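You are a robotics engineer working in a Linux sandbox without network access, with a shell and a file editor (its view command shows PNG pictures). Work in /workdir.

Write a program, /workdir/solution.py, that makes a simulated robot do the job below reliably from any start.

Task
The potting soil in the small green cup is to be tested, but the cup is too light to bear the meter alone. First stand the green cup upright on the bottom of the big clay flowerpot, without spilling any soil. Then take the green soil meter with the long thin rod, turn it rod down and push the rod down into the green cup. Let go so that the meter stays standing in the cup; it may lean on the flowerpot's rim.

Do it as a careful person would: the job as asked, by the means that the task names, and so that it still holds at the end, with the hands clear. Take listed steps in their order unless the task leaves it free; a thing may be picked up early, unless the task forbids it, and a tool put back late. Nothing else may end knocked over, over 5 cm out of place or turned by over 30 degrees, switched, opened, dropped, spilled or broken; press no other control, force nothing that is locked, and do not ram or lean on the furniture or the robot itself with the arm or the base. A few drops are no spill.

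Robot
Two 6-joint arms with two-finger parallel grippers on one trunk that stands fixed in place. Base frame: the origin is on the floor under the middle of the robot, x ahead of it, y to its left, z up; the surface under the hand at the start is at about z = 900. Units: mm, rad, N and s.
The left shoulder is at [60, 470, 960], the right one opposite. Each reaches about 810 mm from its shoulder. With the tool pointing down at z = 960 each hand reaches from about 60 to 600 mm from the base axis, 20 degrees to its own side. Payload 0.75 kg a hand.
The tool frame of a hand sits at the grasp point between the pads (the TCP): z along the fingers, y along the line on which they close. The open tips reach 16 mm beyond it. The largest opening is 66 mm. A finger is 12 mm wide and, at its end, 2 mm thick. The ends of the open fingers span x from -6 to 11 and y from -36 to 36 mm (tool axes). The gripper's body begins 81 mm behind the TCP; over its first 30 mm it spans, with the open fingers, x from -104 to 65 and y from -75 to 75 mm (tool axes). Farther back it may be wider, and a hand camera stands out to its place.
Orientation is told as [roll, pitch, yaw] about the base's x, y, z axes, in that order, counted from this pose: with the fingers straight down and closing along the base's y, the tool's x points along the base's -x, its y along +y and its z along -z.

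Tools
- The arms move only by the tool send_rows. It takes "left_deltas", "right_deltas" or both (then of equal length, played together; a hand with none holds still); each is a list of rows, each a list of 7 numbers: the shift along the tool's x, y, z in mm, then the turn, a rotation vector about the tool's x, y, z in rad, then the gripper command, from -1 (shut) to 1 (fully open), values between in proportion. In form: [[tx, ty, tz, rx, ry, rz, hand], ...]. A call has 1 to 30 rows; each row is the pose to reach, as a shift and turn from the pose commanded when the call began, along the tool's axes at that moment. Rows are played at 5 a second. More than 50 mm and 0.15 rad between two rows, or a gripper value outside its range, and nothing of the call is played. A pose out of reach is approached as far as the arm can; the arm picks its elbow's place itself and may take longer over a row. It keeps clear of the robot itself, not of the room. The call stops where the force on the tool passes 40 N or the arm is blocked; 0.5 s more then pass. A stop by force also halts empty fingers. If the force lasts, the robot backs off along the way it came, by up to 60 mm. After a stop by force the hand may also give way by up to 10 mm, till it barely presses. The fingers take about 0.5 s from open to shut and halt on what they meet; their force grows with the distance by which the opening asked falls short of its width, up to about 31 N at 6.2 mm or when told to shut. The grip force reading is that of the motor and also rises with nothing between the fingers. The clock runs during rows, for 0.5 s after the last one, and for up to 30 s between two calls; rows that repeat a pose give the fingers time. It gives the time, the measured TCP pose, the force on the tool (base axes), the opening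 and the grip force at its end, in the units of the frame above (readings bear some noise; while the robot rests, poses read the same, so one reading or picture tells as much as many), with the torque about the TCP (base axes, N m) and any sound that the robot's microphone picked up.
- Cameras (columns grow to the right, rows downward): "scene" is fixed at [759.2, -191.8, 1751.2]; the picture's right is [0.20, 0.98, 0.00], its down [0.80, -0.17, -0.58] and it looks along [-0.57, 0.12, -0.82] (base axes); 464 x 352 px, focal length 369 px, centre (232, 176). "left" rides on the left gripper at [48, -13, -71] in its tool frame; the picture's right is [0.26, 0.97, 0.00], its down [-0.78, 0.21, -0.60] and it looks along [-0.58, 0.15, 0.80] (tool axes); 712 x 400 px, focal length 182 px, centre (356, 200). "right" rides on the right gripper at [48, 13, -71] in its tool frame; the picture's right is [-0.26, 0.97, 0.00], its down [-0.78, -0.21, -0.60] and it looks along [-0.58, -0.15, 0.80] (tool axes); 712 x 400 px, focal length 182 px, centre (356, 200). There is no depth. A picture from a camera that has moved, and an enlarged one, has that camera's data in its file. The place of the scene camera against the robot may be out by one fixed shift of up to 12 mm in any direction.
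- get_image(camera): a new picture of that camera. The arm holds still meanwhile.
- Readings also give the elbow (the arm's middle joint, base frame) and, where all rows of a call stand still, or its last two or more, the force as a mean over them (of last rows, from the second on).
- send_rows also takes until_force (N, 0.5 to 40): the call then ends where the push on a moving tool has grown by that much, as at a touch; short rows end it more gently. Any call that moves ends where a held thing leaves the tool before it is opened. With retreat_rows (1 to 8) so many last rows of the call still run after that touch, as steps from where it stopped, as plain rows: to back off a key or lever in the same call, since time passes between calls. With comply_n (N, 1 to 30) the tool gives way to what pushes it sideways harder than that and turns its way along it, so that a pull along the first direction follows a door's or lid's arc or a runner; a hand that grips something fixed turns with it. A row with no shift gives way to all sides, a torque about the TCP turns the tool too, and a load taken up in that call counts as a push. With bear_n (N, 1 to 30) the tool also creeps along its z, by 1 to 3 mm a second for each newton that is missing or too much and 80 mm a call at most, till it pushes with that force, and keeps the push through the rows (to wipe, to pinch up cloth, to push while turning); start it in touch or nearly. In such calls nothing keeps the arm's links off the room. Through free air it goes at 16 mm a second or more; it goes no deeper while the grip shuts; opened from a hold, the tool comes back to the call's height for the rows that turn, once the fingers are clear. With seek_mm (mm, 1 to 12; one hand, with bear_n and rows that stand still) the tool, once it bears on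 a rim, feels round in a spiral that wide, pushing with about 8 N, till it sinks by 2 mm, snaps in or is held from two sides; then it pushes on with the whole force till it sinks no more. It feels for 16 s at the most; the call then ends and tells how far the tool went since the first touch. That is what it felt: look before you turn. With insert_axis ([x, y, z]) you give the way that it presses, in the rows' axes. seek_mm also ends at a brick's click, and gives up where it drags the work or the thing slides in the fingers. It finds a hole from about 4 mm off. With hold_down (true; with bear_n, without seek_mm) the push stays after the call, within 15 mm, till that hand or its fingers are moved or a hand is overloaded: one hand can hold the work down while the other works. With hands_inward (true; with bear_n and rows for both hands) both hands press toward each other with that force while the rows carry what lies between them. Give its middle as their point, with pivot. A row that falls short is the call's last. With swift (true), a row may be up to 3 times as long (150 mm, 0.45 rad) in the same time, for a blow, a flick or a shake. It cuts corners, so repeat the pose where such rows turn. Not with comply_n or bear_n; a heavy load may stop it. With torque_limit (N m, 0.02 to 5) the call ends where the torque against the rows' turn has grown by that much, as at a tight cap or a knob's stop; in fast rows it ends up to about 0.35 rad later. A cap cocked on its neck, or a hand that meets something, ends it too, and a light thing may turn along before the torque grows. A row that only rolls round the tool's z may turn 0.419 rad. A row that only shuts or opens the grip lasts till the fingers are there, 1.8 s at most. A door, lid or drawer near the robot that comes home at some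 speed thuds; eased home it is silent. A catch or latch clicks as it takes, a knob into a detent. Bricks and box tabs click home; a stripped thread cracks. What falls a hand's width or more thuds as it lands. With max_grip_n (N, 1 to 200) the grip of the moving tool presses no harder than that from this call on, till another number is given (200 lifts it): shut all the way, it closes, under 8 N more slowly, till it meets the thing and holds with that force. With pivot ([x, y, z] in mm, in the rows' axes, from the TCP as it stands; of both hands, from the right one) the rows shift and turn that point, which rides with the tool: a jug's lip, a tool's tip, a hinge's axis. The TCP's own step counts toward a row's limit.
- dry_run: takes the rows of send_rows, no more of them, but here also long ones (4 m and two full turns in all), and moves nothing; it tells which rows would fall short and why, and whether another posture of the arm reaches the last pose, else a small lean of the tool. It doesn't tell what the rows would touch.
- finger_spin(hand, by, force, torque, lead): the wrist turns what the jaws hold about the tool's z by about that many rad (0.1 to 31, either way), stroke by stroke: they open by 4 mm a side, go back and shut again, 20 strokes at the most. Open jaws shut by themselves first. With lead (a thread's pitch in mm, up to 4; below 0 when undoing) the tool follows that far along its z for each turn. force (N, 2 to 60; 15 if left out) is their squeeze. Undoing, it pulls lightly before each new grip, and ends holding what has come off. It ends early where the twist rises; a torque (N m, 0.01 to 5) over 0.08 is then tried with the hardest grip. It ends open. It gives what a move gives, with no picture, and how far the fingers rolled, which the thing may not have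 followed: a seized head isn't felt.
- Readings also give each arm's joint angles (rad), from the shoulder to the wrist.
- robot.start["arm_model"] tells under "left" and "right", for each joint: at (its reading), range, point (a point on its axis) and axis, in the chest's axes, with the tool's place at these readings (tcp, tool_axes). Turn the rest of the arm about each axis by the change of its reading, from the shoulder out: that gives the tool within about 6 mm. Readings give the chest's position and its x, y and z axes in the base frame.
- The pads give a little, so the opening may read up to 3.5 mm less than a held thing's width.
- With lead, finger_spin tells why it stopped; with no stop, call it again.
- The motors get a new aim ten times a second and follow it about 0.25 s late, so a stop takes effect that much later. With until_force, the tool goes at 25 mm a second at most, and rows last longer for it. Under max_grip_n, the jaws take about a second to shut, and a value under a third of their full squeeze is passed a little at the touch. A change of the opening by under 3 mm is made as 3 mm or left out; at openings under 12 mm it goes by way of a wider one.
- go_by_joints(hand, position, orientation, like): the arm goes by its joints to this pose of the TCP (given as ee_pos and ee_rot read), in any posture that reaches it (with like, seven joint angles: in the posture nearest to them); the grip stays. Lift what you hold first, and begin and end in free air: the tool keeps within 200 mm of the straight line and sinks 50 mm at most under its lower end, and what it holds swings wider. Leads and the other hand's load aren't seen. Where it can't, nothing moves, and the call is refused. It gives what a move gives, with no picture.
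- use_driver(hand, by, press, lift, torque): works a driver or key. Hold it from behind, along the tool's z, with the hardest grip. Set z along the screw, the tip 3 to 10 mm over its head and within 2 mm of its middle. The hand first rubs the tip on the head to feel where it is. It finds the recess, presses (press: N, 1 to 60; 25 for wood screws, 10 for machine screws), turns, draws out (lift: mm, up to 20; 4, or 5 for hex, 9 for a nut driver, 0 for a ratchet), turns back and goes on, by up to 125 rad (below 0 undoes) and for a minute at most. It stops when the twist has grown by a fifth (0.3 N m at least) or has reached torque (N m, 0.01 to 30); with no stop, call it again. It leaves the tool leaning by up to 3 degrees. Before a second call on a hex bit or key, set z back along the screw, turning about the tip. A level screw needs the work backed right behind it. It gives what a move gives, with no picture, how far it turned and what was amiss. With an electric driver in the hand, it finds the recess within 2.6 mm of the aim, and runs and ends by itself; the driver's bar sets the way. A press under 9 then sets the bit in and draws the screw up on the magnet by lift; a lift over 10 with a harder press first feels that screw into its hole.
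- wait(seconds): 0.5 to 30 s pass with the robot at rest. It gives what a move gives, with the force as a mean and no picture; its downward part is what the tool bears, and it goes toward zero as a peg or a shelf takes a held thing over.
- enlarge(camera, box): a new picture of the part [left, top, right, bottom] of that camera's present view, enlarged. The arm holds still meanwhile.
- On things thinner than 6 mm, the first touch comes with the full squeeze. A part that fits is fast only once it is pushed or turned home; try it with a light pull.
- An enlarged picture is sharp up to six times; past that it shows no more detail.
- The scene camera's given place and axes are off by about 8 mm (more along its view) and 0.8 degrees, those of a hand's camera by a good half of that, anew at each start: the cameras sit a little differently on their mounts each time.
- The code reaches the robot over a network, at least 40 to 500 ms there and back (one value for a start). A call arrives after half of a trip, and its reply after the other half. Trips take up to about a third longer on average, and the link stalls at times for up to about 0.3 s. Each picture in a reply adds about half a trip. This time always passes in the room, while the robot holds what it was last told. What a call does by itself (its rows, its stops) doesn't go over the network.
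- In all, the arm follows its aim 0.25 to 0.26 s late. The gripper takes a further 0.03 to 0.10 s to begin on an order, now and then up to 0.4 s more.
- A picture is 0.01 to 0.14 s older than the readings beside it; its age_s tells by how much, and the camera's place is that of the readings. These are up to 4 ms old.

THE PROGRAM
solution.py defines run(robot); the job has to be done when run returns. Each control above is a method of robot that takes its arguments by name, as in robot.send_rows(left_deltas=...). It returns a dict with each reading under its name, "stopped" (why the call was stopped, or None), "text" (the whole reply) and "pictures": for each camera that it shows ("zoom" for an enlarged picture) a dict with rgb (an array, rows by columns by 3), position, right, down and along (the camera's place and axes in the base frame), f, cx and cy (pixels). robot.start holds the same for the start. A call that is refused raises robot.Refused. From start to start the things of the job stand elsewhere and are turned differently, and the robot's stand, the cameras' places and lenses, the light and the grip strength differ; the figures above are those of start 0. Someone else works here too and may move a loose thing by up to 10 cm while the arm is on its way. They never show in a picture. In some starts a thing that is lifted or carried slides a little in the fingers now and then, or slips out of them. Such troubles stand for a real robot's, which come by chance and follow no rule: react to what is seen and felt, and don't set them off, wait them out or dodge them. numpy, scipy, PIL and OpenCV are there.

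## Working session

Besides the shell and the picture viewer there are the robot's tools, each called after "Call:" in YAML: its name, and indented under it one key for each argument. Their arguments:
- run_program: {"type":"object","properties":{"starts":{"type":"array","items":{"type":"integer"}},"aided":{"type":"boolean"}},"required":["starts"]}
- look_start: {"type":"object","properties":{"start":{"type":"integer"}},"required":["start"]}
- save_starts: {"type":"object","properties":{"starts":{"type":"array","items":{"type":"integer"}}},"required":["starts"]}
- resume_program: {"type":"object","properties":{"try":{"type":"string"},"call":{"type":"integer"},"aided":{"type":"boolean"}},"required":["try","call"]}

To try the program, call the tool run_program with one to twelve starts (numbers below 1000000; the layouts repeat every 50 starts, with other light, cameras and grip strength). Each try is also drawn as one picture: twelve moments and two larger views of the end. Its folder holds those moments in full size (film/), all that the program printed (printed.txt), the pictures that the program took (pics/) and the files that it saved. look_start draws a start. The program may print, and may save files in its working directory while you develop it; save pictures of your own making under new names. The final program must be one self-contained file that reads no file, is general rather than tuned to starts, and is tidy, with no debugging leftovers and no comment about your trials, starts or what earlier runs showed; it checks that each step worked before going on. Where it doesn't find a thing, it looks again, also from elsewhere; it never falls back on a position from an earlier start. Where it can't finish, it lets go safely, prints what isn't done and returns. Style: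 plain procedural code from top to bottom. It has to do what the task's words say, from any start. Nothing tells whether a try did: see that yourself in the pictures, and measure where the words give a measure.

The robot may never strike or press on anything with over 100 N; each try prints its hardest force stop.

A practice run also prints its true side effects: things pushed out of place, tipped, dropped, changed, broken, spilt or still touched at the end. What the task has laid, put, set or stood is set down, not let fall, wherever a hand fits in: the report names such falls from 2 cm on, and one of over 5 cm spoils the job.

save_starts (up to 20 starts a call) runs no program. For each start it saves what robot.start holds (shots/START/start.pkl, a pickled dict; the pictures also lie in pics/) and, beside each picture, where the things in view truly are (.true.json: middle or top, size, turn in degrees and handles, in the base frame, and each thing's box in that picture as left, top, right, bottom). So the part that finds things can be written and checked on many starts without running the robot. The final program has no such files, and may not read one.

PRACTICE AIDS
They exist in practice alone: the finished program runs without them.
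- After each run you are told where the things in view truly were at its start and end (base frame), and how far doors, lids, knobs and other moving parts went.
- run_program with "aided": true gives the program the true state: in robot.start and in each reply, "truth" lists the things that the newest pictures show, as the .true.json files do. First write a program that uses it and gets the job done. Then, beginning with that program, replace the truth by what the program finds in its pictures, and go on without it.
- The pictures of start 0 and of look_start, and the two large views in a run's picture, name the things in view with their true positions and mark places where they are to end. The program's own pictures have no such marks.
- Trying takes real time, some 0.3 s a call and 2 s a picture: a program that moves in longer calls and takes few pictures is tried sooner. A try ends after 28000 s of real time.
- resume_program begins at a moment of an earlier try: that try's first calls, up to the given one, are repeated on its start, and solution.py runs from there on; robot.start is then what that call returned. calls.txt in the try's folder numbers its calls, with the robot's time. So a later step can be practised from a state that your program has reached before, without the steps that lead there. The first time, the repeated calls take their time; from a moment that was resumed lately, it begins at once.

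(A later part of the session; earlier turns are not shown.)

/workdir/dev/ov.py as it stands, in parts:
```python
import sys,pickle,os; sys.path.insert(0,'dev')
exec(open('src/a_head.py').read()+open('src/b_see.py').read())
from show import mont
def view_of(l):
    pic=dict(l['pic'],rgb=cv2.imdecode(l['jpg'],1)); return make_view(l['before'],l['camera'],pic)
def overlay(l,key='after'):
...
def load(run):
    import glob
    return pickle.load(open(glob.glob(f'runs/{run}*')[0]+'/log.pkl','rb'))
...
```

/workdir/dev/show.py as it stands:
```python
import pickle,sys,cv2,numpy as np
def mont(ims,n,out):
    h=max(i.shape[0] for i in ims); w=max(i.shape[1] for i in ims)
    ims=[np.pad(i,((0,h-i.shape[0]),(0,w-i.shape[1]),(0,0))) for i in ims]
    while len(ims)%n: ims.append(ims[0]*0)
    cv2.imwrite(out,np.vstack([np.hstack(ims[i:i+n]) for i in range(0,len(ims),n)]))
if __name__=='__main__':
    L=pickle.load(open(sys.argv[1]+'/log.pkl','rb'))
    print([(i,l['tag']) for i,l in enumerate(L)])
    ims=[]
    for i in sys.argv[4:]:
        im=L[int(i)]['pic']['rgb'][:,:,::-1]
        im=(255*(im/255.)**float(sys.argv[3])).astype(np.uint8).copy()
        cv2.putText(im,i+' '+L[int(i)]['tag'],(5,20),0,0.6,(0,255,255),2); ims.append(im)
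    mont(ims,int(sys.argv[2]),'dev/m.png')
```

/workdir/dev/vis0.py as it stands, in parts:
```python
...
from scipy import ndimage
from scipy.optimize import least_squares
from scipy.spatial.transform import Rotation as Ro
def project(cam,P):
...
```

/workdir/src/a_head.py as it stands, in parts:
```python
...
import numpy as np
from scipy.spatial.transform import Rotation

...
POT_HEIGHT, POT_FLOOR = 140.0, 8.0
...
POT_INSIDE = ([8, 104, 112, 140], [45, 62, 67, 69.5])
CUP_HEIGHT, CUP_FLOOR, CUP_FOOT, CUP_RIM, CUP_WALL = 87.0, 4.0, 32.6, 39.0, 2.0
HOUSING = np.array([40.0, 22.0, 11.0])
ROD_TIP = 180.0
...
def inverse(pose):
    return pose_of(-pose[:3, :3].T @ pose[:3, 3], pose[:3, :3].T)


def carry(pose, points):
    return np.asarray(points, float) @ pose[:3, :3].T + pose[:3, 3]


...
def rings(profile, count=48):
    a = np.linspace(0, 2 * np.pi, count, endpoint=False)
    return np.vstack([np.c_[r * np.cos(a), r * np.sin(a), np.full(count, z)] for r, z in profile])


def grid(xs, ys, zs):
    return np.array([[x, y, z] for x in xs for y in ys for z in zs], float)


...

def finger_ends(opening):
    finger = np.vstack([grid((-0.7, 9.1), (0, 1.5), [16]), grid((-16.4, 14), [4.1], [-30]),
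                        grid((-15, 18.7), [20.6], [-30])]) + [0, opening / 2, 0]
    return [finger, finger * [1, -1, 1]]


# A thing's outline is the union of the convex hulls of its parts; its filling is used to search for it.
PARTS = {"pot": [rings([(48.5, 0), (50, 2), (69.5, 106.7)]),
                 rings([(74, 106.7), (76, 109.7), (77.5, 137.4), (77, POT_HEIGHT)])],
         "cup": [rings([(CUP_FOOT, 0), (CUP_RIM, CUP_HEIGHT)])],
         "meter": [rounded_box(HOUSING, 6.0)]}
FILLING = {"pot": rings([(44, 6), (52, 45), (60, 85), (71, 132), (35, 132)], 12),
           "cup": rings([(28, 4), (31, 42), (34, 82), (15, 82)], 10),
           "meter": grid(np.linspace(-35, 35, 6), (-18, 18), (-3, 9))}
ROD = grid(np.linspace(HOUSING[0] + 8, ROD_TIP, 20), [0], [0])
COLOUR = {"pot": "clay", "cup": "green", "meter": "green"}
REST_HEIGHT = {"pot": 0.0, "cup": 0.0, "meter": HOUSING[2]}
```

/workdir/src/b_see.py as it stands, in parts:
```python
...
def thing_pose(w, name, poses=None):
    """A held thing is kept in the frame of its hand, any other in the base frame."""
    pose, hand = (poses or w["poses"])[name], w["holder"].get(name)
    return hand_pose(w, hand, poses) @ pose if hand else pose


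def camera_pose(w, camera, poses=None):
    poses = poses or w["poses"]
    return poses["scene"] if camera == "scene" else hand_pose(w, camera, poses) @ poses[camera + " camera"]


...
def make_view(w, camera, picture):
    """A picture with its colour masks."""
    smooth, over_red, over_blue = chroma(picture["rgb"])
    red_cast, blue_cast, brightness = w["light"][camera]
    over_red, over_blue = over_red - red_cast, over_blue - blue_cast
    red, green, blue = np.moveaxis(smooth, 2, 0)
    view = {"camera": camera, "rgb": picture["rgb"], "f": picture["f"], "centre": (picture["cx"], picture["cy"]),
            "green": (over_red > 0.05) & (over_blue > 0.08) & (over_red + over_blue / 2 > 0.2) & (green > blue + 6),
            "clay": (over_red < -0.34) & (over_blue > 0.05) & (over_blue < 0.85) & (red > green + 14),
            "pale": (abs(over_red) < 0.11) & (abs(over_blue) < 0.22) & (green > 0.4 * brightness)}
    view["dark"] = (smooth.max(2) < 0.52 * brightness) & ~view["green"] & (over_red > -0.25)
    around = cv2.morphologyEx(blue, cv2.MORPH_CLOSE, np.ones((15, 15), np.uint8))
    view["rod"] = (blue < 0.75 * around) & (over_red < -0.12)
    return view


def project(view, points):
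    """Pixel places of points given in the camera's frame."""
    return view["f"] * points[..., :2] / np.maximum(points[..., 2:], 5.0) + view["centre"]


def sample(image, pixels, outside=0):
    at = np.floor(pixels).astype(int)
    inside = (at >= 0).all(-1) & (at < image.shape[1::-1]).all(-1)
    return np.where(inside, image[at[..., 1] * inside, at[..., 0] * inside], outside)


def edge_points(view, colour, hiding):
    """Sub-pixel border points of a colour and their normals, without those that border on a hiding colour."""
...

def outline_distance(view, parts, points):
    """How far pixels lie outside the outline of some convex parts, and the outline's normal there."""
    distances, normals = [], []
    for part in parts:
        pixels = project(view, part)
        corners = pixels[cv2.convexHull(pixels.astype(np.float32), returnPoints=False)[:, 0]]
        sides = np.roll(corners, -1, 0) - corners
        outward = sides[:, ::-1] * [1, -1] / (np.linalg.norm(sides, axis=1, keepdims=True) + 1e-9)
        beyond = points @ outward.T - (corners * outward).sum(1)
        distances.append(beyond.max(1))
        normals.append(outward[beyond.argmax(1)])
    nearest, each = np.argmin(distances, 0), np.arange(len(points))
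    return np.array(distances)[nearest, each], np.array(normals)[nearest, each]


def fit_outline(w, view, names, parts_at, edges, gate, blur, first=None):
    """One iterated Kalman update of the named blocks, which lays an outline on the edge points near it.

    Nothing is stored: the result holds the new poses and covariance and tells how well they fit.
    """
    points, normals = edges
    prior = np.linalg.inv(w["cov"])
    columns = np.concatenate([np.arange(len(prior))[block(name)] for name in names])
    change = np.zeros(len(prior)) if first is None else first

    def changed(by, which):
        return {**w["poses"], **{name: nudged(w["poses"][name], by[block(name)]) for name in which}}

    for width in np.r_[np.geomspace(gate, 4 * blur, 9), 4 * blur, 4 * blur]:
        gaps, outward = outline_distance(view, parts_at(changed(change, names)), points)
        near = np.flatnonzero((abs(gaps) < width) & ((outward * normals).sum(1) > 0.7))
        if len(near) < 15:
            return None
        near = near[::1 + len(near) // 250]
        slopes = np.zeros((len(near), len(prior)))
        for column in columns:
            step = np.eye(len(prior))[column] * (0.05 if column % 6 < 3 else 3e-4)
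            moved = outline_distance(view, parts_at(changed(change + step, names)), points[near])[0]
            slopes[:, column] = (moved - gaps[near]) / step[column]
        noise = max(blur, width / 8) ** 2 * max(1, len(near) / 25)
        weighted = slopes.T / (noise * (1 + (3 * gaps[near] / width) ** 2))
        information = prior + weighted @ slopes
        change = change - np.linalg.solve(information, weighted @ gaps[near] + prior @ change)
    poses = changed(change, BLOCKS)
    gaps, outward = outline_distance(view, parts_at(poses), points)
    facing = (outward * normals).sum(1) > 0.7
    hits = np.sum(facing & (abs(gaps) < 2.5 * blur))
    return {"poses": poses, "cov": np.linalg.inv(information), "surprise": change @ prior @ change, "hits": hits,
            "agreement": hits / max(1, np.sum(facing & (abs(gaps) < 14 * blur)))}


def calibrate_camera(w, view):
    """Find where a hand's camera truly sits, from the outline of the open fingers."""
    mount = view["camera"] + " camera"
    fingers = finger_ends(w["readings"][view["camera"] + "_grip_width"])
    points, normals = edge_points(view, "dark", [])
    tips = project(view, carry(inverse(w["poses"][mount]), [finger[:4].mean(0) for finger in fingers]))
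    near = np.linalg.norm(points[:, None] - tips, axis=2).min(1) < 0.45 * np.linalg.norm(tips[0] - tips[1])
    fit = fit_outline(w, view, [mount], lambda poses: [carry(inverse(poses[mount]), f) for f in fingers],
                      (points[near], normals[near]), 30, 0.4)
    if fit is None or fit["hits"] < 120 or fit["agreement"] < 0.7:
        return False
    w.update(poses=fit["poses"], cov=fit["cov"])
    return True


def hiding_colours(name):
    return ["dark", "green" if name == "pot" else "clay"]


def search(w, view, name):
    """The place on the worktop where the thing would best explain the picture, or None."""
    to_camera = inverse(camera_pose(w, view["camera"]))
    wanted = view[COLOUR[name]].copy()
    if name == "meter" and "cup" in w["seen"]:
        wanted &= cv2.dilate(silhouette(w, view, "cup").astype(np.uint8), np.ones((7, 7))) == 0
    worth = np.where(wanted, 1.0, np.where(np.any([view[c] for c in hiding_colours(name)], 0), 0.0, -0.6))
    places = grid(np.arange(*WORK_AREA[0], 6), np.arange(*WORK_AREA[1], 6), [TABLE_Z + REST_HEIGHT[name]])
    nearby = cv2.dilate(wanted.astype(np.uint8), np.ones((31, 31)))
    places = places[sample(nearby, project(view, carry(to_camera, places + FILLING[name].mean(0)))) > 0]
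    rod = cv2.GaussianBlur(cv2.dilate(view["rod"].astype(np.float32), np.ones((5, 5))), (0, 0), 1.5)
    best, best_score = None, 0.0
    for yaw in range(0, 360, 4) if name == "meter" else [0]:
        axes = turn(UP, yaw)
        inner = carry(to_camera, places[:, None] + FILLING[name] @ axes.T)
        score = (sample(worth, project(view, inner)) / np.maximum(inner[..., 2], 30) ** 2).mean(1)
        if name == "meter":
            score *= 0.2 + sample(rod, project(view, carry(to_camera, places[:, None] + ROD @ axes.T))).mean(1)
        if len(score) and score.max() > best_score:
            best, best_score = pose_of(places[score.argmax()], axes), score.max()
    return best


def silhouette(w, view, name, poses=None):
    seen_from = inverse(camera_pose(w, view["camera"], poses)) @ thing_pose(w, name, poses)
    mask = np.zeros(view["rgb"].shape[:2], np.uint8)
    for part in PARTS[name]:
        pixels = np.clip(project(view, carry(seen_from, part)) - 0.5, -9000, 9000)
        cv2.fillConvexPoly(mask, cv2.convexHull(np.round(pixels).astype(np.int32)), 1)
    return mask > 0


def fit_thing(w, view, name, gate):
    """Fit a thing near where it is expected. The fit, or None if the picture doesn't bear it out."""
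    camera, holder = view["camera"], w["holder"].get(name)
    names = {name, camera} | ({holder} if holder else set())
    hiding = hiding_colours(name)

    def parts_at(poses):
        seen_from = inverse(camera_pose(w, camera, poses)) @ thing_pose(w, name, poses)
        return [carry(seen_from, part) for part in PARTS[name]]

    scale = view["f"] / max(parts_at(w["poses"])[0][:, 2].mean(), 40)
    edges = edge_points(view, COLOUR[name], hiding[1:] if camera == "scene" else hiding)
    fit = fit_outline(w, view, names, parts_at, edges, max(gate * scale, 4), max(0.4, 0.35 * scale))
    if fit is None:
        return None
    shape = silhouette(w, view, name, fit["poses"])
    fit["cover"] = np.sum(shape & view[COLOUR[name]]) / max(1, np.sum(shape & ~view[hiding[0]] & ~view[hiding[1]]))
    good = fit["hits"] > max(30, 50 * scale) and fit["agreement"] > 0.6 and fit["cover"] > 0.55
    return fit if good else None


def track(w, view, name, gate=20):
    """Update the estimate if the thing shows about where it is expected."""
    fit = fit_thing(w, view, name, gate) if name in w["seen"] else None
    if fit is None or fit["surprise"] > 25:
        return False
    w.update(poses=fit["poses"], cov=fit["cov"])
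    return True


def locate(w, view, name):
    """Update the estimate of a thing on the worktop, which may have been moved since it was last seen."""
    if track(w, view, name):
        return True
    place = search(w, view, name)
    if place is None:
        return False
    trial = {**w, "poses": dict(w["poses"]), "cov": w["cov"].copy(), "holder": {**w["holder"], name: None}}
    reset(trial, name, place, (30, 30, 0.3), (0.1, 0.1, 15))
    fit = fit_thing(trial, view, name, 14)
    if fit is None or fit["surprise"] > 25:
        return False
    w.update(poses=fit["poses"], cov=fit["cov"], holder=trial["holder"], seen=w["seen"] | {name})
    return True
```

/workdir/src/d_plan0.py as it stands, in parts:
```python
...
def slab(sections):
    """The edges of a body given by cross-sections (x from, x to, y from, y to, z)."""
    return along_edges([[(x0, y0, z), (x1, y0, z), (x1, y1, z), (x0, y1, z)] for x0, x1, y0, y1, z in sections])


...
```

View /workdir/dev/m.png

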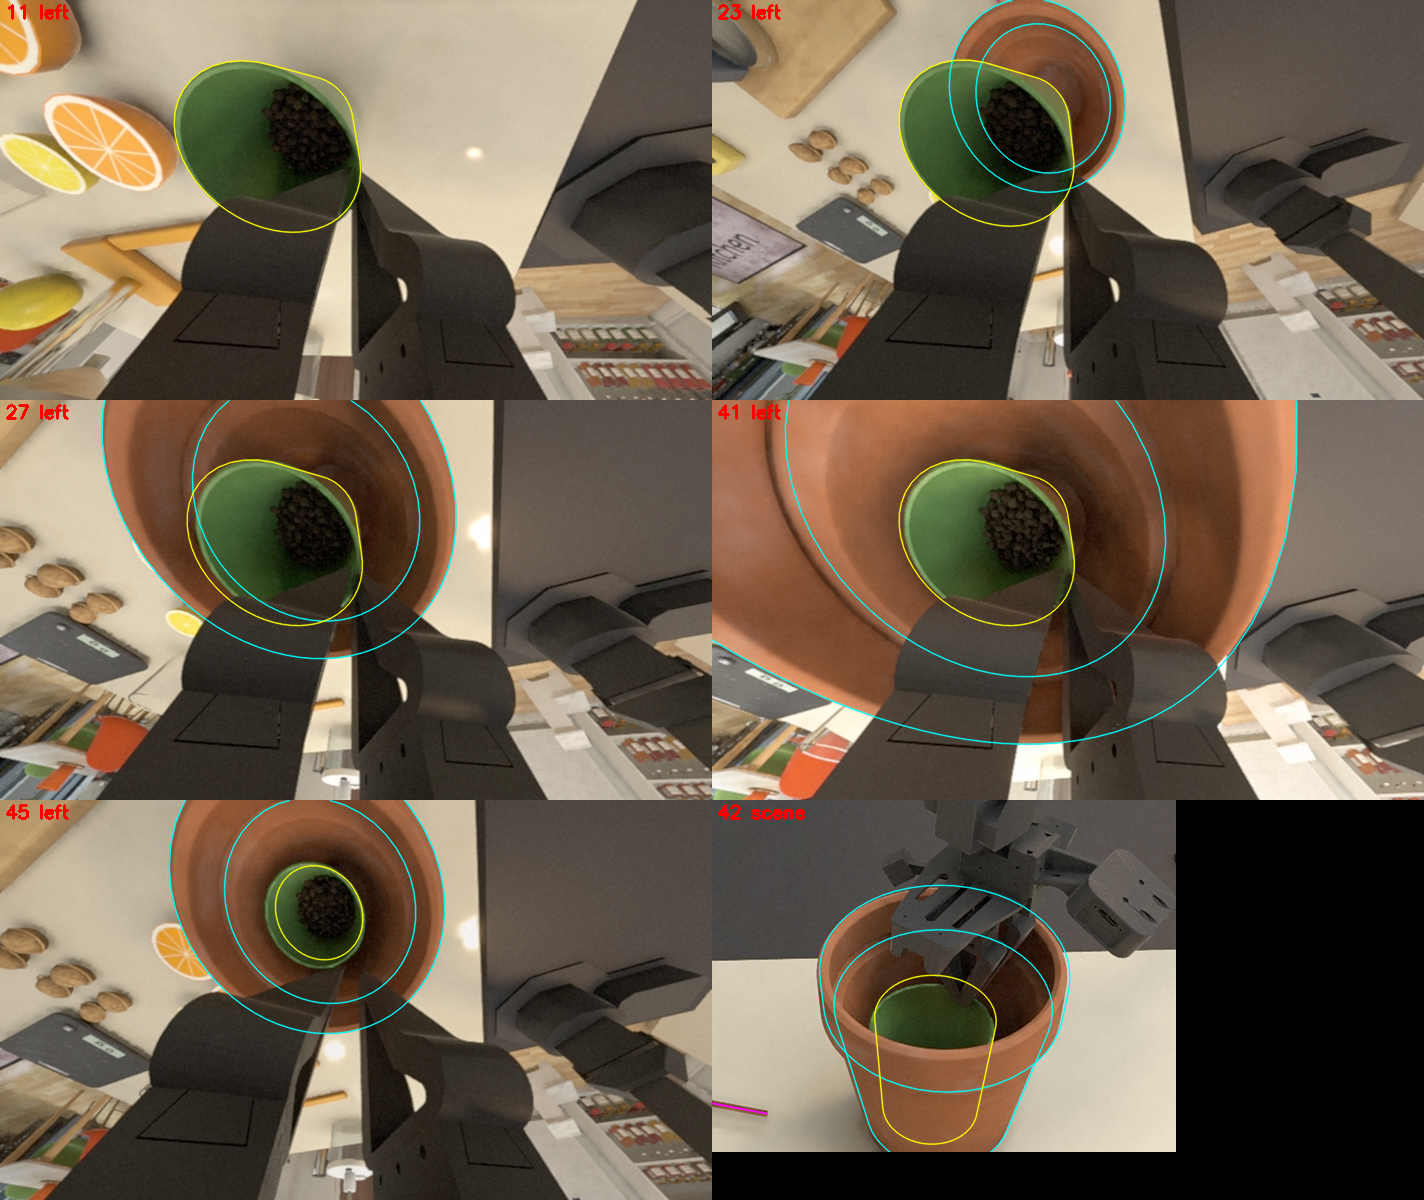

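```bash
cd /workdir; python3 - <<'E'
import re
a=open('src/a_head.py').read()
a=a.replace('from scipy.spatial.transform import Rotation','from scipy.optimize import least_squares\nfrom scipy.spatial.transform import Rotation')
a=a.replace('''"cup": [rings([(CUP_FOOT, 0), (CUP_RIM, CUP_HEIGHT)])],''','''"cup": [rings([(CUP_FOOT, 0), (CUP_RIM, CUP_HEIGHT)]), rings([(CUP_RIM, CUP_HEIGHT)])],''')
open('src/a_head.py','w').write(a)
b=open('src/b_see.py').read()
b=b.replace('''def outline_distance(view, parts, points):
    """How far pixels lie outside the outline of some convex parts, and the outline's normal there."""''','''def outline_distance(view, parts, points, inner=False):
    """How far pixels lie outside the outline of some convex parts, and the outline's normal there.
    With inner, a part's own outline also counts where it lies within another part."""''')
b=b.replace("nearest, each = np.argmin(distances, 0), np.arange(len(points))","nearest, each = np.argmin(np.abs(distances) if inner else distances, 0), np.arange(len(points))")
b=b.replace("def fit_outline(w, view, names, parts_at, edges, gate, blur, first=None):","def fit_outline(w, view, names, parts_at, edges, gate, blur):")
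b=b.replace("    change = np.zeros(len(prior)) if first is None else first\n","    change, inner = np.zeros(len(prior)), \"cup\" in names\n")
b=b.replace("parts_at(changed(change, names)), points)","parts_at(changed(change, names)), points, inner)").replace("points[near])[0]","points[near], inner)[0]").replace("parts_at(poses), points)","parts_at(poses), points, inner)")
b=b.replace('''    edges = edge_points(view, COLOUR[name], hiding[1:] if camera == "scene" else hiding)''','''    in_front = (["green"] if name == "pot" else []) + (["dark"] if camera != "scene" else [])
    edges = edge_points(view, COLOUR[name], in_front)''')
b=b.replace("(30, 30, 0.3), (0.1, 0.1, 15))","(30, 30, 0.3), (0.1, 0.1, 15 if name == \"meter\" else 0.1))")
open('src/b_see.py','w').write(b)
E
cat > dev/refit.py <<'E'
import sys; sys.path.insert(0,'dev')
from ov import *
np.set_printoptions(precision=1,suppress=True,linewidth=200)
# usage: refit run cols name n...
L=load(sys.argv[1]); name=sys.argv[3]; ims=[]
for n in sys.argv[4:]:
  for l in L:
    if str(l['n'])!=n and str(l['n'])+l['camera'][0]!=n: continue
    w=dict(l['before']); w['poses']=dict(w['poses']); w['cov']=w['cov'].copy(); v=view_of(l)
    for nm in name.split(','):
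        f=fit_thing(w,v,nm,20)
        print(n,nm,None if f is None else {k:round(float(f[k]),2) for k in('surprise','hits','agreement','cover')})
        if f: w.update(poses=f['poses'],cov=f['cov']); print('   ',thing_pose(w,nm)[:3,3],np.degrees(thing_pose(w,nm)[:3,2]),w['poses'][nm][:3,3])
    l['after']=w; ims.append(overlay(l))
mont(ims,int(sys.argv[2]),'dev/m.png')
E
python3 dev/refit.py 006 2 pot,cup 23 27 33 41 45 42
```

```text
23 pot {'surprise': 2.85, 'hits': 255.0, 'agreement': 1.0, 'cover': 0.95}
    [382.7 107.4 900. ] [-0.   0.1 57.3] [382.7 107.4 900. ]
23 cup {'surprise': 6.36, 'hits': 317.0, 'agreement': 1.0, 'cover': 0.98}
    [ 384.6  104.4 1051.3] [ 1.3 -1.8 57.3] [  6.  -29.7  92.2]
27 pot {'surprise': 2.16, 'hits': 443.0, 'agreement': 0.98, 'cover': 0.96}
    [382.9 107.6 900.1] [-0.   0.1 57.3] [382.9 107.6 900.1]
27 cup {'surprise': 4.97, 'hits': 288.0, 'agreement': 1.0, 'cover': 0.98}
    [385.9 105.4 955.1] [-0.6 -1.5 57.3] [  5.4 -30.6  97.4]
33 pot {'surprise': 4.55, 'hits': 156.0, 'agreement': 0.91, 'cover': 0.95}
    [383.  107.7 900.1] [-0.   0.1 57.3] [383.  107.7 900.1]
33 cup {'surprise': 3.79, 'hits': 327.0, 'agreement': 0.99, 'cover': 0.96}
    [386.4 104.9 911. ] [-0.2 -0.3 57.3] [  5.9 -29.9  97.4]
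41 pot {'surprise': 21.33, 'hits': 198.0, 'agreement': 0.9, 'cover': 0.97}
    [383.2 107.4 900.1] [-0.   0.1 57.3] [383.2 107.4 900.1]
41 cup {'surprise': 1.71, 'hits': 331.0, 'agreement': 0.99, 'cover': 0.97}
    [387.9 102.8 906.6] [-1.5 -0.1 57.3] [  3.7 -31.9  95.7]
45 pot {'surprise': 4.34, 'hits': 419.0, 'agreement': 0.99, 'cover': 0.91}
    [383.3 107.3 900.1] [-0.   0.1 57.3] [383.3 107.3 900.1]
45 cup {'surprise': 33.28, 'hits': 278.0, 'agreement': 1.0, 'cover': 0.97}
    [391.8 103.7 909.8] [-3.2 -0.6 57.2] [391.8 103.7 909.8]
42 pot None
42 cup {'surprise': 14.4, 'hits': 145.0, 'agreement': 0.62, 'cover': 0.97}
    [394.5 101.2 902.3] [-12.3   1.2  55.9] [  2.4 -36.   99.2]
```

View /workdir/dev/m.png

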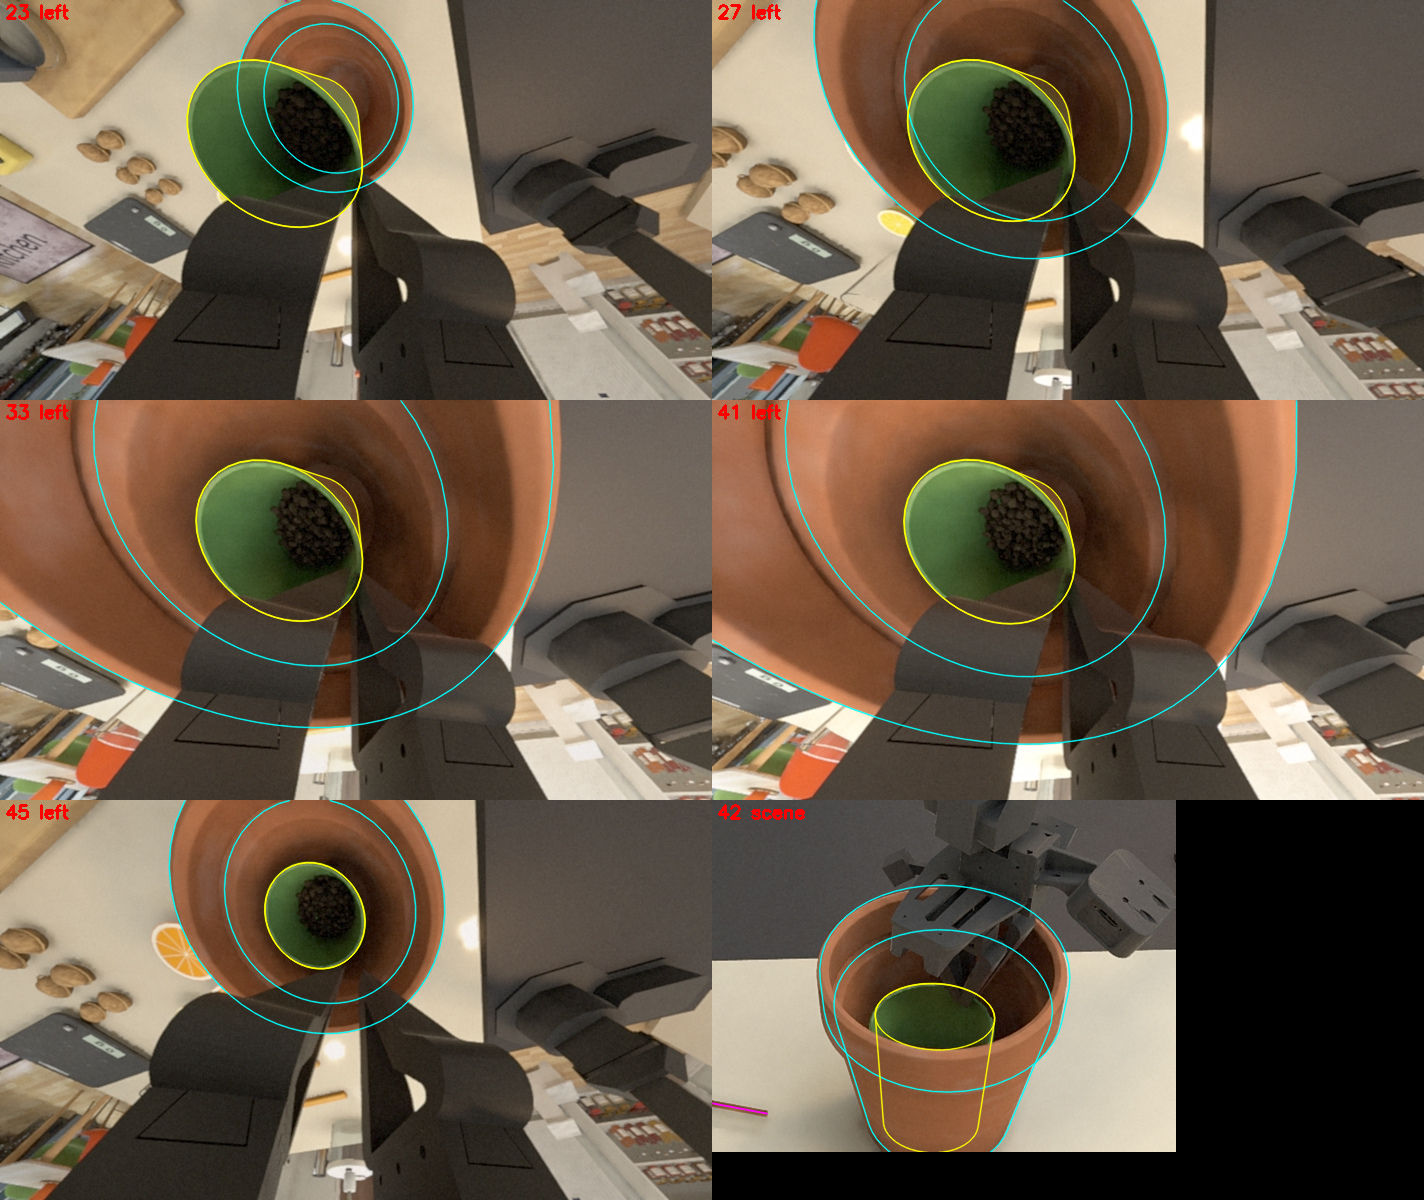

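```bash
cd /workdir; cat > dev/edges.py <<'E'
import sys; sys.path.insert(0,'dev')
from ov import *
np.set_printoptions(precision=1,suppress=True,linewidth=200)
# usage: edges run name n...   draws masks and edge points, prints raw fit numbers
L=load(sys.argv[1]); name=sys.argv[2]; ims=[]
_f=fit_outline; KEEP={}
def fit_outline(w,view,names,parts_at,edges,gate,blur):
    r=_f(w,view,names,parts_at,edges,gate,blur); KEEP['e']=edges; KEEP['r']=r; return r
import ov; ov.fit_outline=fit_outline
for n in sys.argv[3:]:
  for l in L:
    if str(l['n'])!=n and str(l['n'])+l['camera'][0]!=n: continue
    w=dict(l['before']); v=view_of(l); f=ov.fit_thing(w,v,name,20); r=KEEP['r']
    print(n,f is not None,r and {k:round(float(r[k]),2) for k in('surprise','hits','agreement','cover')})
    l['after']=dict(w,poses=r['poses']) if r else w
    im=cv2.resize(overlay(l),None,fx=1.5,fy=1.5)
    for p in KEEP['e'][0]: cv2.circle(im,(int(p[0]*1.5),int(p[1]*1.5)),1,(255,255,255),-1)
    m=np.zeros(v['rgb'].shape,'u1'); m[v['green']]=(0,200,0); m[v['clay']]=(0,80,200); m[v['dark']]=(90,40,40); m[v['pale']]=(200,200,200); m[v['rod']]=(255,0,255)
    ims+=[im,m]
mont(ims,2,'dev/m.png')
E
python3 dev/edges.py 006 pot 42 41
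```

```text
42 False {'surprise': 7.68, 'hits': 201.0, 'agreement': 0.38, 'cover': 0.89}
41 True {'surprise': 21.33, 'hits': 198.0, 'agreement': 0.9, 'cover': 0.97}
```

View /workdir/dev/m.png

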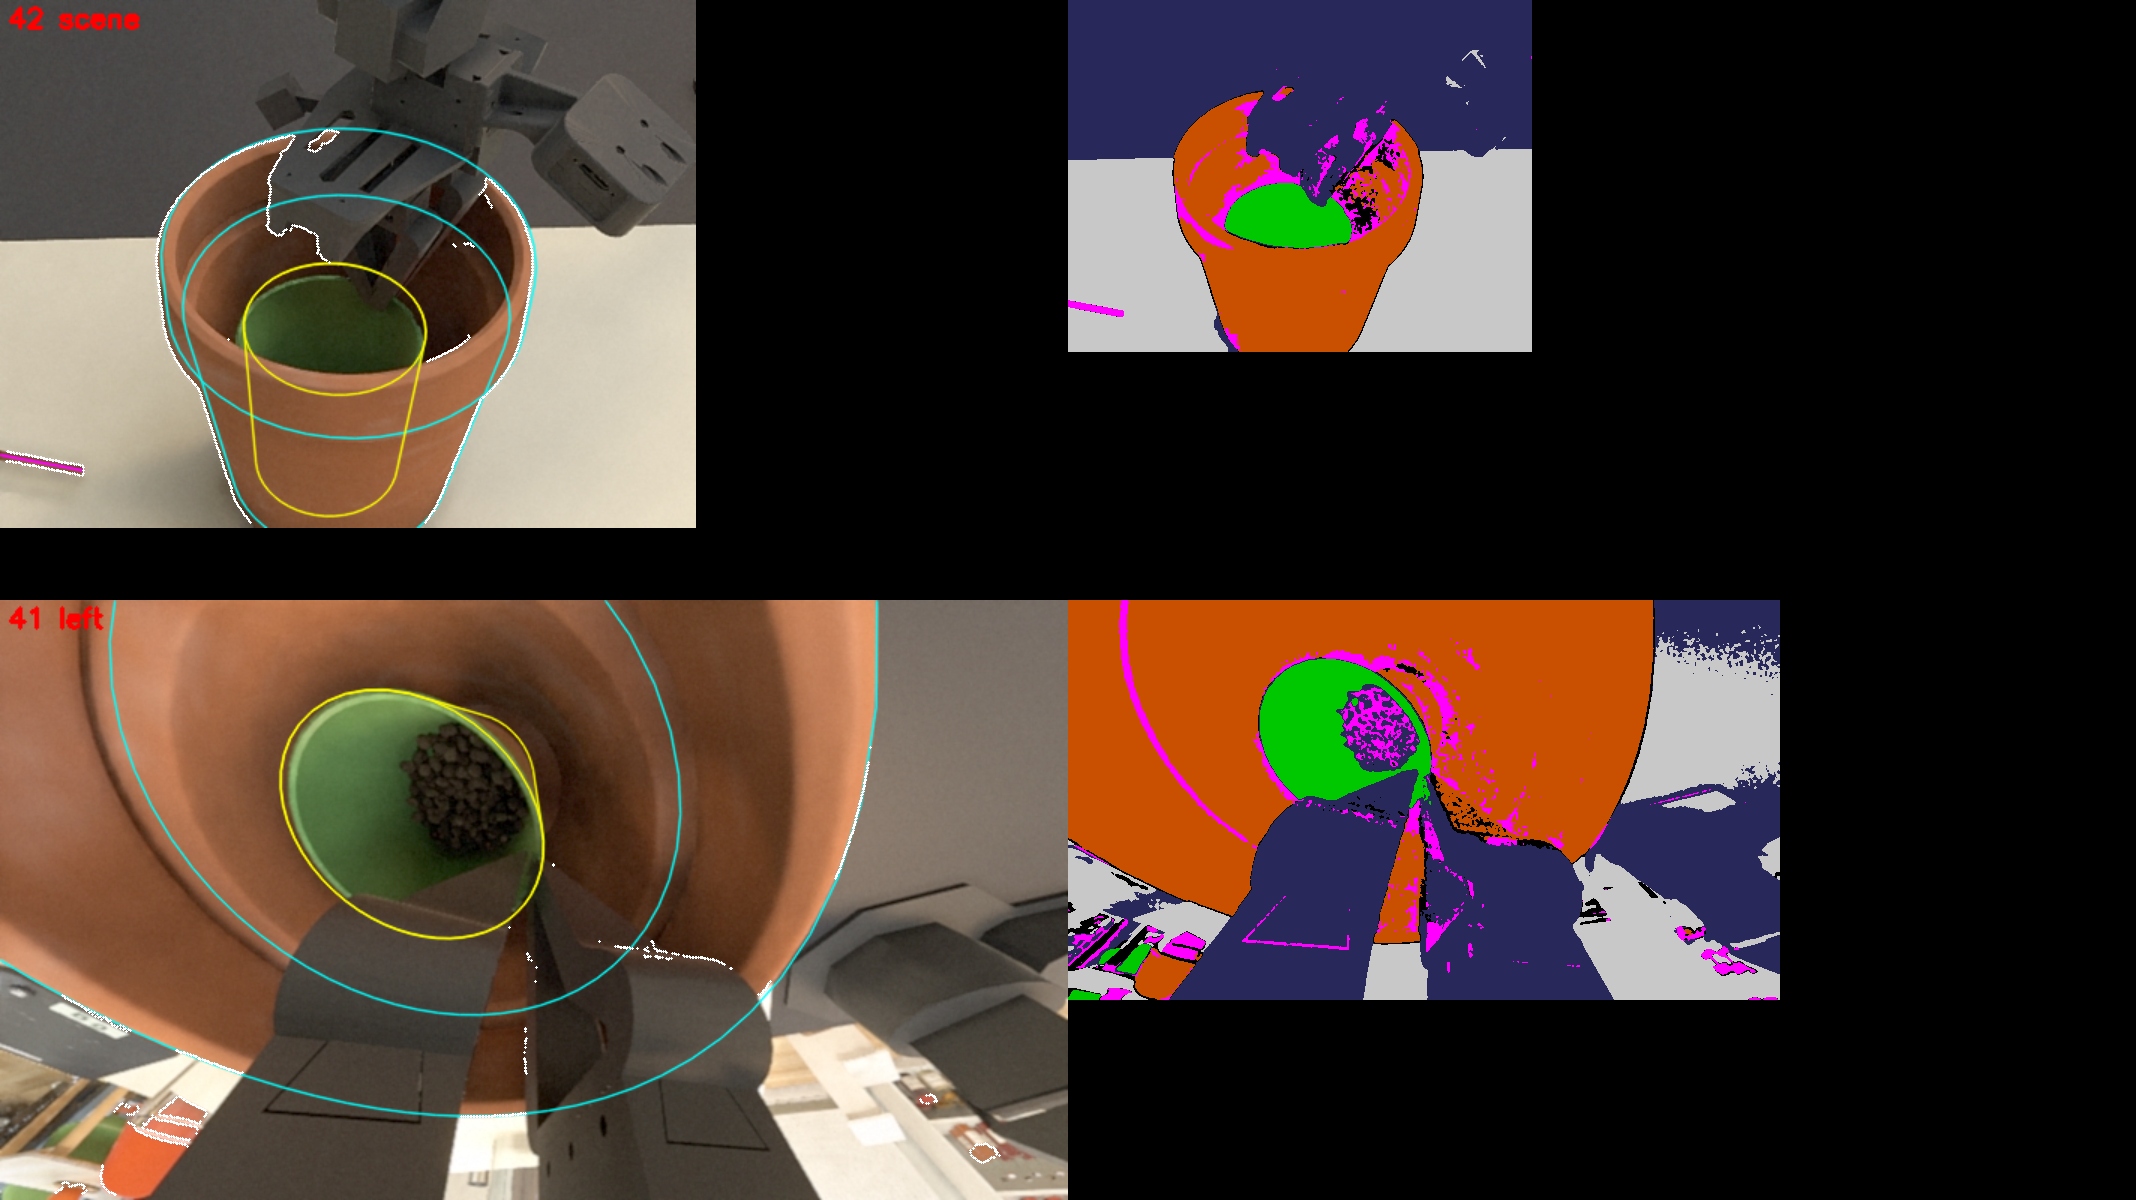

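```bash
cd /workdir; python3 - <<'E'
a=open('src/a_head.py').read()
a=a.replace('''def finger_ends(opening):
    finger = np.vstack([grid((-0.7, 9.1), (0, 1.5), [16]), grid((-16.4, 14), [4.1], [-30]),
                        grid((-15, 18.7), [20.6], [-30])]) + [0, opening / 2, 0]
    return [finger, finger * [1, -1, 1]]

''','''def slab(*sections):
    """Points along the edges of a body given by cross-sections (x from, x to, y from, y to, z)."""
    corners = np.array([[(x0, y0, z), (x1, y0, z), (x1, y1, z), (x0, y1, z)] for x0, x1, y0, y1, z in sections], float)
    starts, ends = np.vstack([*corners, *corners[:-1]]), np.vstack([*np.roll(corners, 1, 1), *corners[1:]])
    return np.vstack([np.linspace(a, b, 2 + int(np.linalg.norm(b - a) / 9))[:-1] for a, b in zip(starts, ends)])


def both(finger, opening):
    return [(finger + [0, opening / 2, 0]) * [1, side, 1] for side in (1, -1)]


def hand_points(opening):
    return np.vstack([*both(FINGER, opening), HAND_BODY])


FINGER_END = np.vstack([grid((-0.7, 9.1), (0, 1.5), [16]), grid((-16.4, 14), [4.1], [-30]),
                        grid((-15, 18.7), [20.6], [-30])])
FINGER = slab((-2, 9, 0, 2, 16), (-18, 19, 4, 21, -30), (-28, 29, 7, 26, -52), (-20, 21, 7, 27, -62),
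              (-20, 21, 7, 27, -75))
HAND_BODY = np.vstack([slab((-22, 22, -77, 77, -75), (-30, 30, -77, 77, -104)),
                       slab((42, 65, -24, 24, -71), (20, 65, -24, 24, -95)),
                       slab((-108, -62, -25, 25, -98), (-118, -35, -25, 25, -145)),
                       slab((-42, 25, -32, 32, -88), (-35, 35, -35, 35, -235))])
''')
a=a.replace('''COLOUR = {''','''SURFACE = {"cup": rings(np.linspace((CUP_FOOT, 0), (CUP_RIM, CUP_HEIGHT), 9), 20),
           "meter": np.vstack([slab((-40, 40, -22, 22, -11), (-40, 40, -22, 22, 11)), ROD])}
POT_MOUTH = rings([(POT_INSIDE[1][-1], POT_HEIGHT)])
COLOUR = {''')
a=a.replace("CUP_HEIGHT, CUP_FLOOR, CUP_FOOT, CUP_RIM, CUP_WALL = 87.0, 4.0, 32.6, 39.0, 2.0\n","CUP_HEIGHT, CUP_FLOOR, CUP_FOOT, CUP_RIM = 87.0, 4.0, 32.6, 39.0\nCUP_OUTSIDE = ([0, CUP_HEIGHT], [CUP_FOOT, CUP_RIM])\nCUP_INSIDE = ([0, CUP_HEIGHT], [CUP_FOOT - 3, CUP_RIM - 3])\n")
open('src/a_head.py','w').write(a)
b=open('src/b_see.py').read()
b=b.replace('''    view["rod"] = (blue < 0.75 * around) & (over_red < -0.12)
''','''    view["rod"] = (blue < 0.75 * around) & (over_red < -0.12)
    view["fingers"] = np.zeros_like(view["dark"])
    if camera != "scene":
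        fingers = both(FINGER, w["readings"][camera + "_grip_width"])
        shape = drawn(view, [carry(inverse(w["poses"][camera + " camera"]), finger) for finger in fingers])
        view["fingers"] = grown(shape, 15) & ~view["green"] & ~view["pale"] & (over_red > -0.34)
''')
b=b.replace('''def sample(image''','''def drawn(view, parts):
    """The mask that convex parts, given in the camera's frame, cover."""
    mask = np.zeros(view["rgb"].shape[:2], np.uint8)
    for part in parts:
        pixels = np.clip(project(view, part) - 0.5, -9000, 9000)
        cv2.fillConvexPoly(mask, cv2.convexHull(np.round(pixels).astype(np.int32)), 1)
    return mask > 0


def grown(mask, size):
    return cv2.dilate(mask.astype(np.uint8), np.ones((size, size), np.uint8)) > 0


def in_view(w, view, name, parts, poses=None):
    """Parts of a thing in the camera's frame."""
    seen_from = inverse(camera_pose(w, view["camera"], poses)) @ thing_pose(w, name, poses)
    return [carry(seen_from, part) for part in parts]


def sample(image''')
b=b.replace('fingers = finger_ends(w["readings"][view["camera"] + "_grip_width"])','fingers = both(FINGER_END, w["readings"][view["camera"] + "_grip_width"])')
b=b.replace('''wanted &= cv2.dilate(silhouette(w, view, "cup").astype(np.uint8), np.ones((7, 7))) == 0''','''wanted &= ~grown(drawn(view, in_view(w, view, "cup", PARTS["cup"])), 7)''')
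b=b.replace('''    nearby = cv2.dilate(wanted.astype(np.uint8), np.ones((31, 31)))
    places = places[sample(nearby, project(view, carry(to_camera, places + FILLING[name].mean(0)))) > 0]
    rod = cv2.GaussianBlur(cv2.dilate(view["rod"].astype(np.float32), np.ones((5, 5))), (0, 0), 1.5)
''','''    places = places[sample(grown(wanted, 31), project(view, carry(to_camera, places + FILLING[name].mean(0)))) > 0]
    rod = cv2.GaussianBlur(grown(view["rod"], 5).astype(np.float32), (0, 0), 1.5)
''')
i=b.index('def silhouette('); j=b.index('def track(')
b=b[:i]+'''def fit_thing(w, view, name, gate):
    """Fit a thing near where it is expected. The fit, or None if the picture doesn't bear it out."""
    names = {name, view["camera"], w["holder"].get(name)} - {None}
    scale = view["f"] / max(in_view(w, view, name, PARTS[name])[0][:, 2].mean(), 40)
    points, normals = edge_points(view, COLOUR[name], ["fingers", "green"] if name == "pot" else ["fingers"])
    if name != "pot" and "pot" in w["seen"] and len(points):
        pot = in_view(w, view, "pot", PARTS["pot"] + [POT_MOUTH])
        clear = abs(outline_distance(view, pot, points, True)[0]) > 1 + 2 * scale
        points, normals = points[clear], normals[clear]
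    fit = fit_outline(w, view, names, lambda poses: in_view(w, view, name, PARTS[name], poses), (points, normals),
                      max(gate * scale, 4), max(0.4, 0.35 * scale))
    if fit is None:
        return None
    shape = drawn(view, in_view(w, view, name, PARTS[name], fit["poses"]))
    fit["cover"] = np.sum(shape & view[COLOUR[name]]) / max(1, np.sum(shape & ~hidden(view, name)))
    good = fit["hits"] > max(30, 50 * scale) and fit["agreement"] > 0.6 and fit["cover"] > 0.55
    return fit if good else None


'''+b[j:]
b=b.replace('''def hiding_colours(name):
    return ["dark", "green" if name == "pot" else "clay"]''','''def hidden(view, name):
    """The pixels where something else may stand in front of the thing."""
    return view["dark"] | view["green" if name == "pot" else "clay"]''')
b=b.replace("np.where(np.any([view[c] for c in hiding_colours(name)], 0), 0.0, -0.6))","np.where(hidden(view, name), 0.0, -0.6))")
open('src/b_see.py','w').write(b)
E
python3 dev/refit.py 006 2 pot,cup 23 27 33 41 45 42; python3 dev/tsee.py 0 1 2 3 12 19 24 39
```

```text
23 pot {'surprise': 2.85, 'hits': 255.0, 'agreement': 1.0, 'cover': 0.95}
    [382.7 107.4 900. ] [-0.   0.1 57.3] [382.7 107.4 900. ]
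23 cup {'surprise': 6.08, 'hits': 289.0, 'agreement': 0.99, 'cover': 0.98}
    [ 384.7  104.3 1051.3] [ 1.1 -1.7 57.3] [  6.  -29.8  92.2]
27 pot {'surprise': 2.24, 'hits': 443.0, 'agreement': 0.99, 'cover': 0.96}
    [382.7 108.4 900.1] [-0.   0.1 57.3] [382.7 108.4 900.1]
27 cup {'surprise': 4.8, 'hits': 295.0, 'agreement': 0.98, 'cover': 0.98}
    [384.8 106.2 955.5] [ 0.1 -1.5 57.3] [  6.  -29.9  97. ]
33 pot {'surprise': 1.12, 'hits': 421.0, 'agreement': 0.92, 'cover': 0.95}
    [383.  107.7 900.1] [-0.   0.1 57.3] [383.  107.7 900.1]
33 cup {'surprise': 3.84, 'hits': 323.0, 'agreement': 1.0, 'cover': 0.96}
    [386.7 105.3 911. ] [ 0.2 -0.2 57.3] [  5.9 -29.7  97.3]
41 pot {'surprise': 24.61, 'hits': 438.0, 'agreement': 0.95, 'cover': 0.97}
    [383.5 108.2 900.1] [-0.   0.1 57.3] [383.5 108.2 900.1]
41 cup {'surprise': 1.64, 'hits': 328.0, 'agreement': 0.99, 'cover': 0.97}
    [387.9 103.7 906.8] [-1.1  0.  57.3] [  3.8 -31.8  95.6]
45 pot {'surprise': 4.42, 'hits': 415.0, 'agreement': 0.99, 'cover': 0.91}
    [383.3 107.3 900.1] [-0.   0.1 57.3] [383.3 107.3 900.1]
45 cup {'surprise': 33.19, 'hits': 275.0, 'agreement': 1.0, 'cover': 0.97}
    [391.9 103.5 909.8] [-3.2 -0.6 57.2] [391.9 103.5 909.8]
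42 pot None
42 cup {'surprise': 7.73, 'hits': 121.0, 'agreement': 0.99, 'cover': 0.98}
    [397.9  98.1 912.5] [-0.8  1.4 57.3] [  2.5 -40.5  91.1]
0 l:1 0.3 r:1 1.2 s:pcm l:pc- r:--- [-10.3 0.5] [-4.4 2. ] [-14.6 0.1] yaw -1.5 errL [ 1.8 -3.8 -1.2] [-3.6 -1.9 1.1] 1.0s
1 l:1 0.7 r:1 0.8 s:pcm l:pc- r:p-m [ 0.6 -3.1] [ 0.1 -2.7] [-1.4 -3.4] yaw -0.2 errL [-0.5 1.1 -0.2] [ 0.7 -2.1 1.9] 1.1s
2 l:1 0.9 r:1 1.1 s:pcm l:pc- r:p-m [-2.3 0.5] [0.5 0.4] [-6.3 0.7] yaw -0.4 errL [-1.4 0. 0.9] [1.7 2.4 1.3] 1.1s
3 l:1 0.5 r:1 1.1 s:pcm l:pcm r:--- [ 7.4 -5.2] [ 8.1 -5.2] [ 7.4 -5.6] yaw 0.3 errL [ 3.1 -1.7 1. ] [13.6 -2.5 1.3] 0.9s
12 l:1 0.3 r:1 1.2 s:pc- l:-c- r:--- [1.1 0.2] [-0.2 -2.2] [-250.3 161.6] yaw 11.0 errL [-0.3 1.2 0.1] [ 1.9 3.2 -0.2] 0.8s
19 l:1 0.6 r:1 2.0 s:pcm l:pc- r:--- [-0.7 7. ] [ 1.7 10. ] [-0.2 5.3] yaw 179.3 errL [-1.7 0.1 -1.1] [3.4 7.8 1.1] 1.0s
24 l:1 0.2 r:1 5.3 s:pcm l:pcm r:pcm [-1. 0.7] [-1.4 0.8] [-1.7 0.5] yaw 0.1 errL [-0.7 2.8 -2.7] [-1.6 1.8 2.3] 0.8s
39 l:1 1.0 r:1 1.3 s:pcm l:-c- r:pcm [ 6.6 -12.9] [ 6.6 -12.2] [ 5.8 -12.1] yaw -0.7 errL [-2.9 -2.1 -1.4] [ -1.7 -13.7 0.6] 0.7s
```

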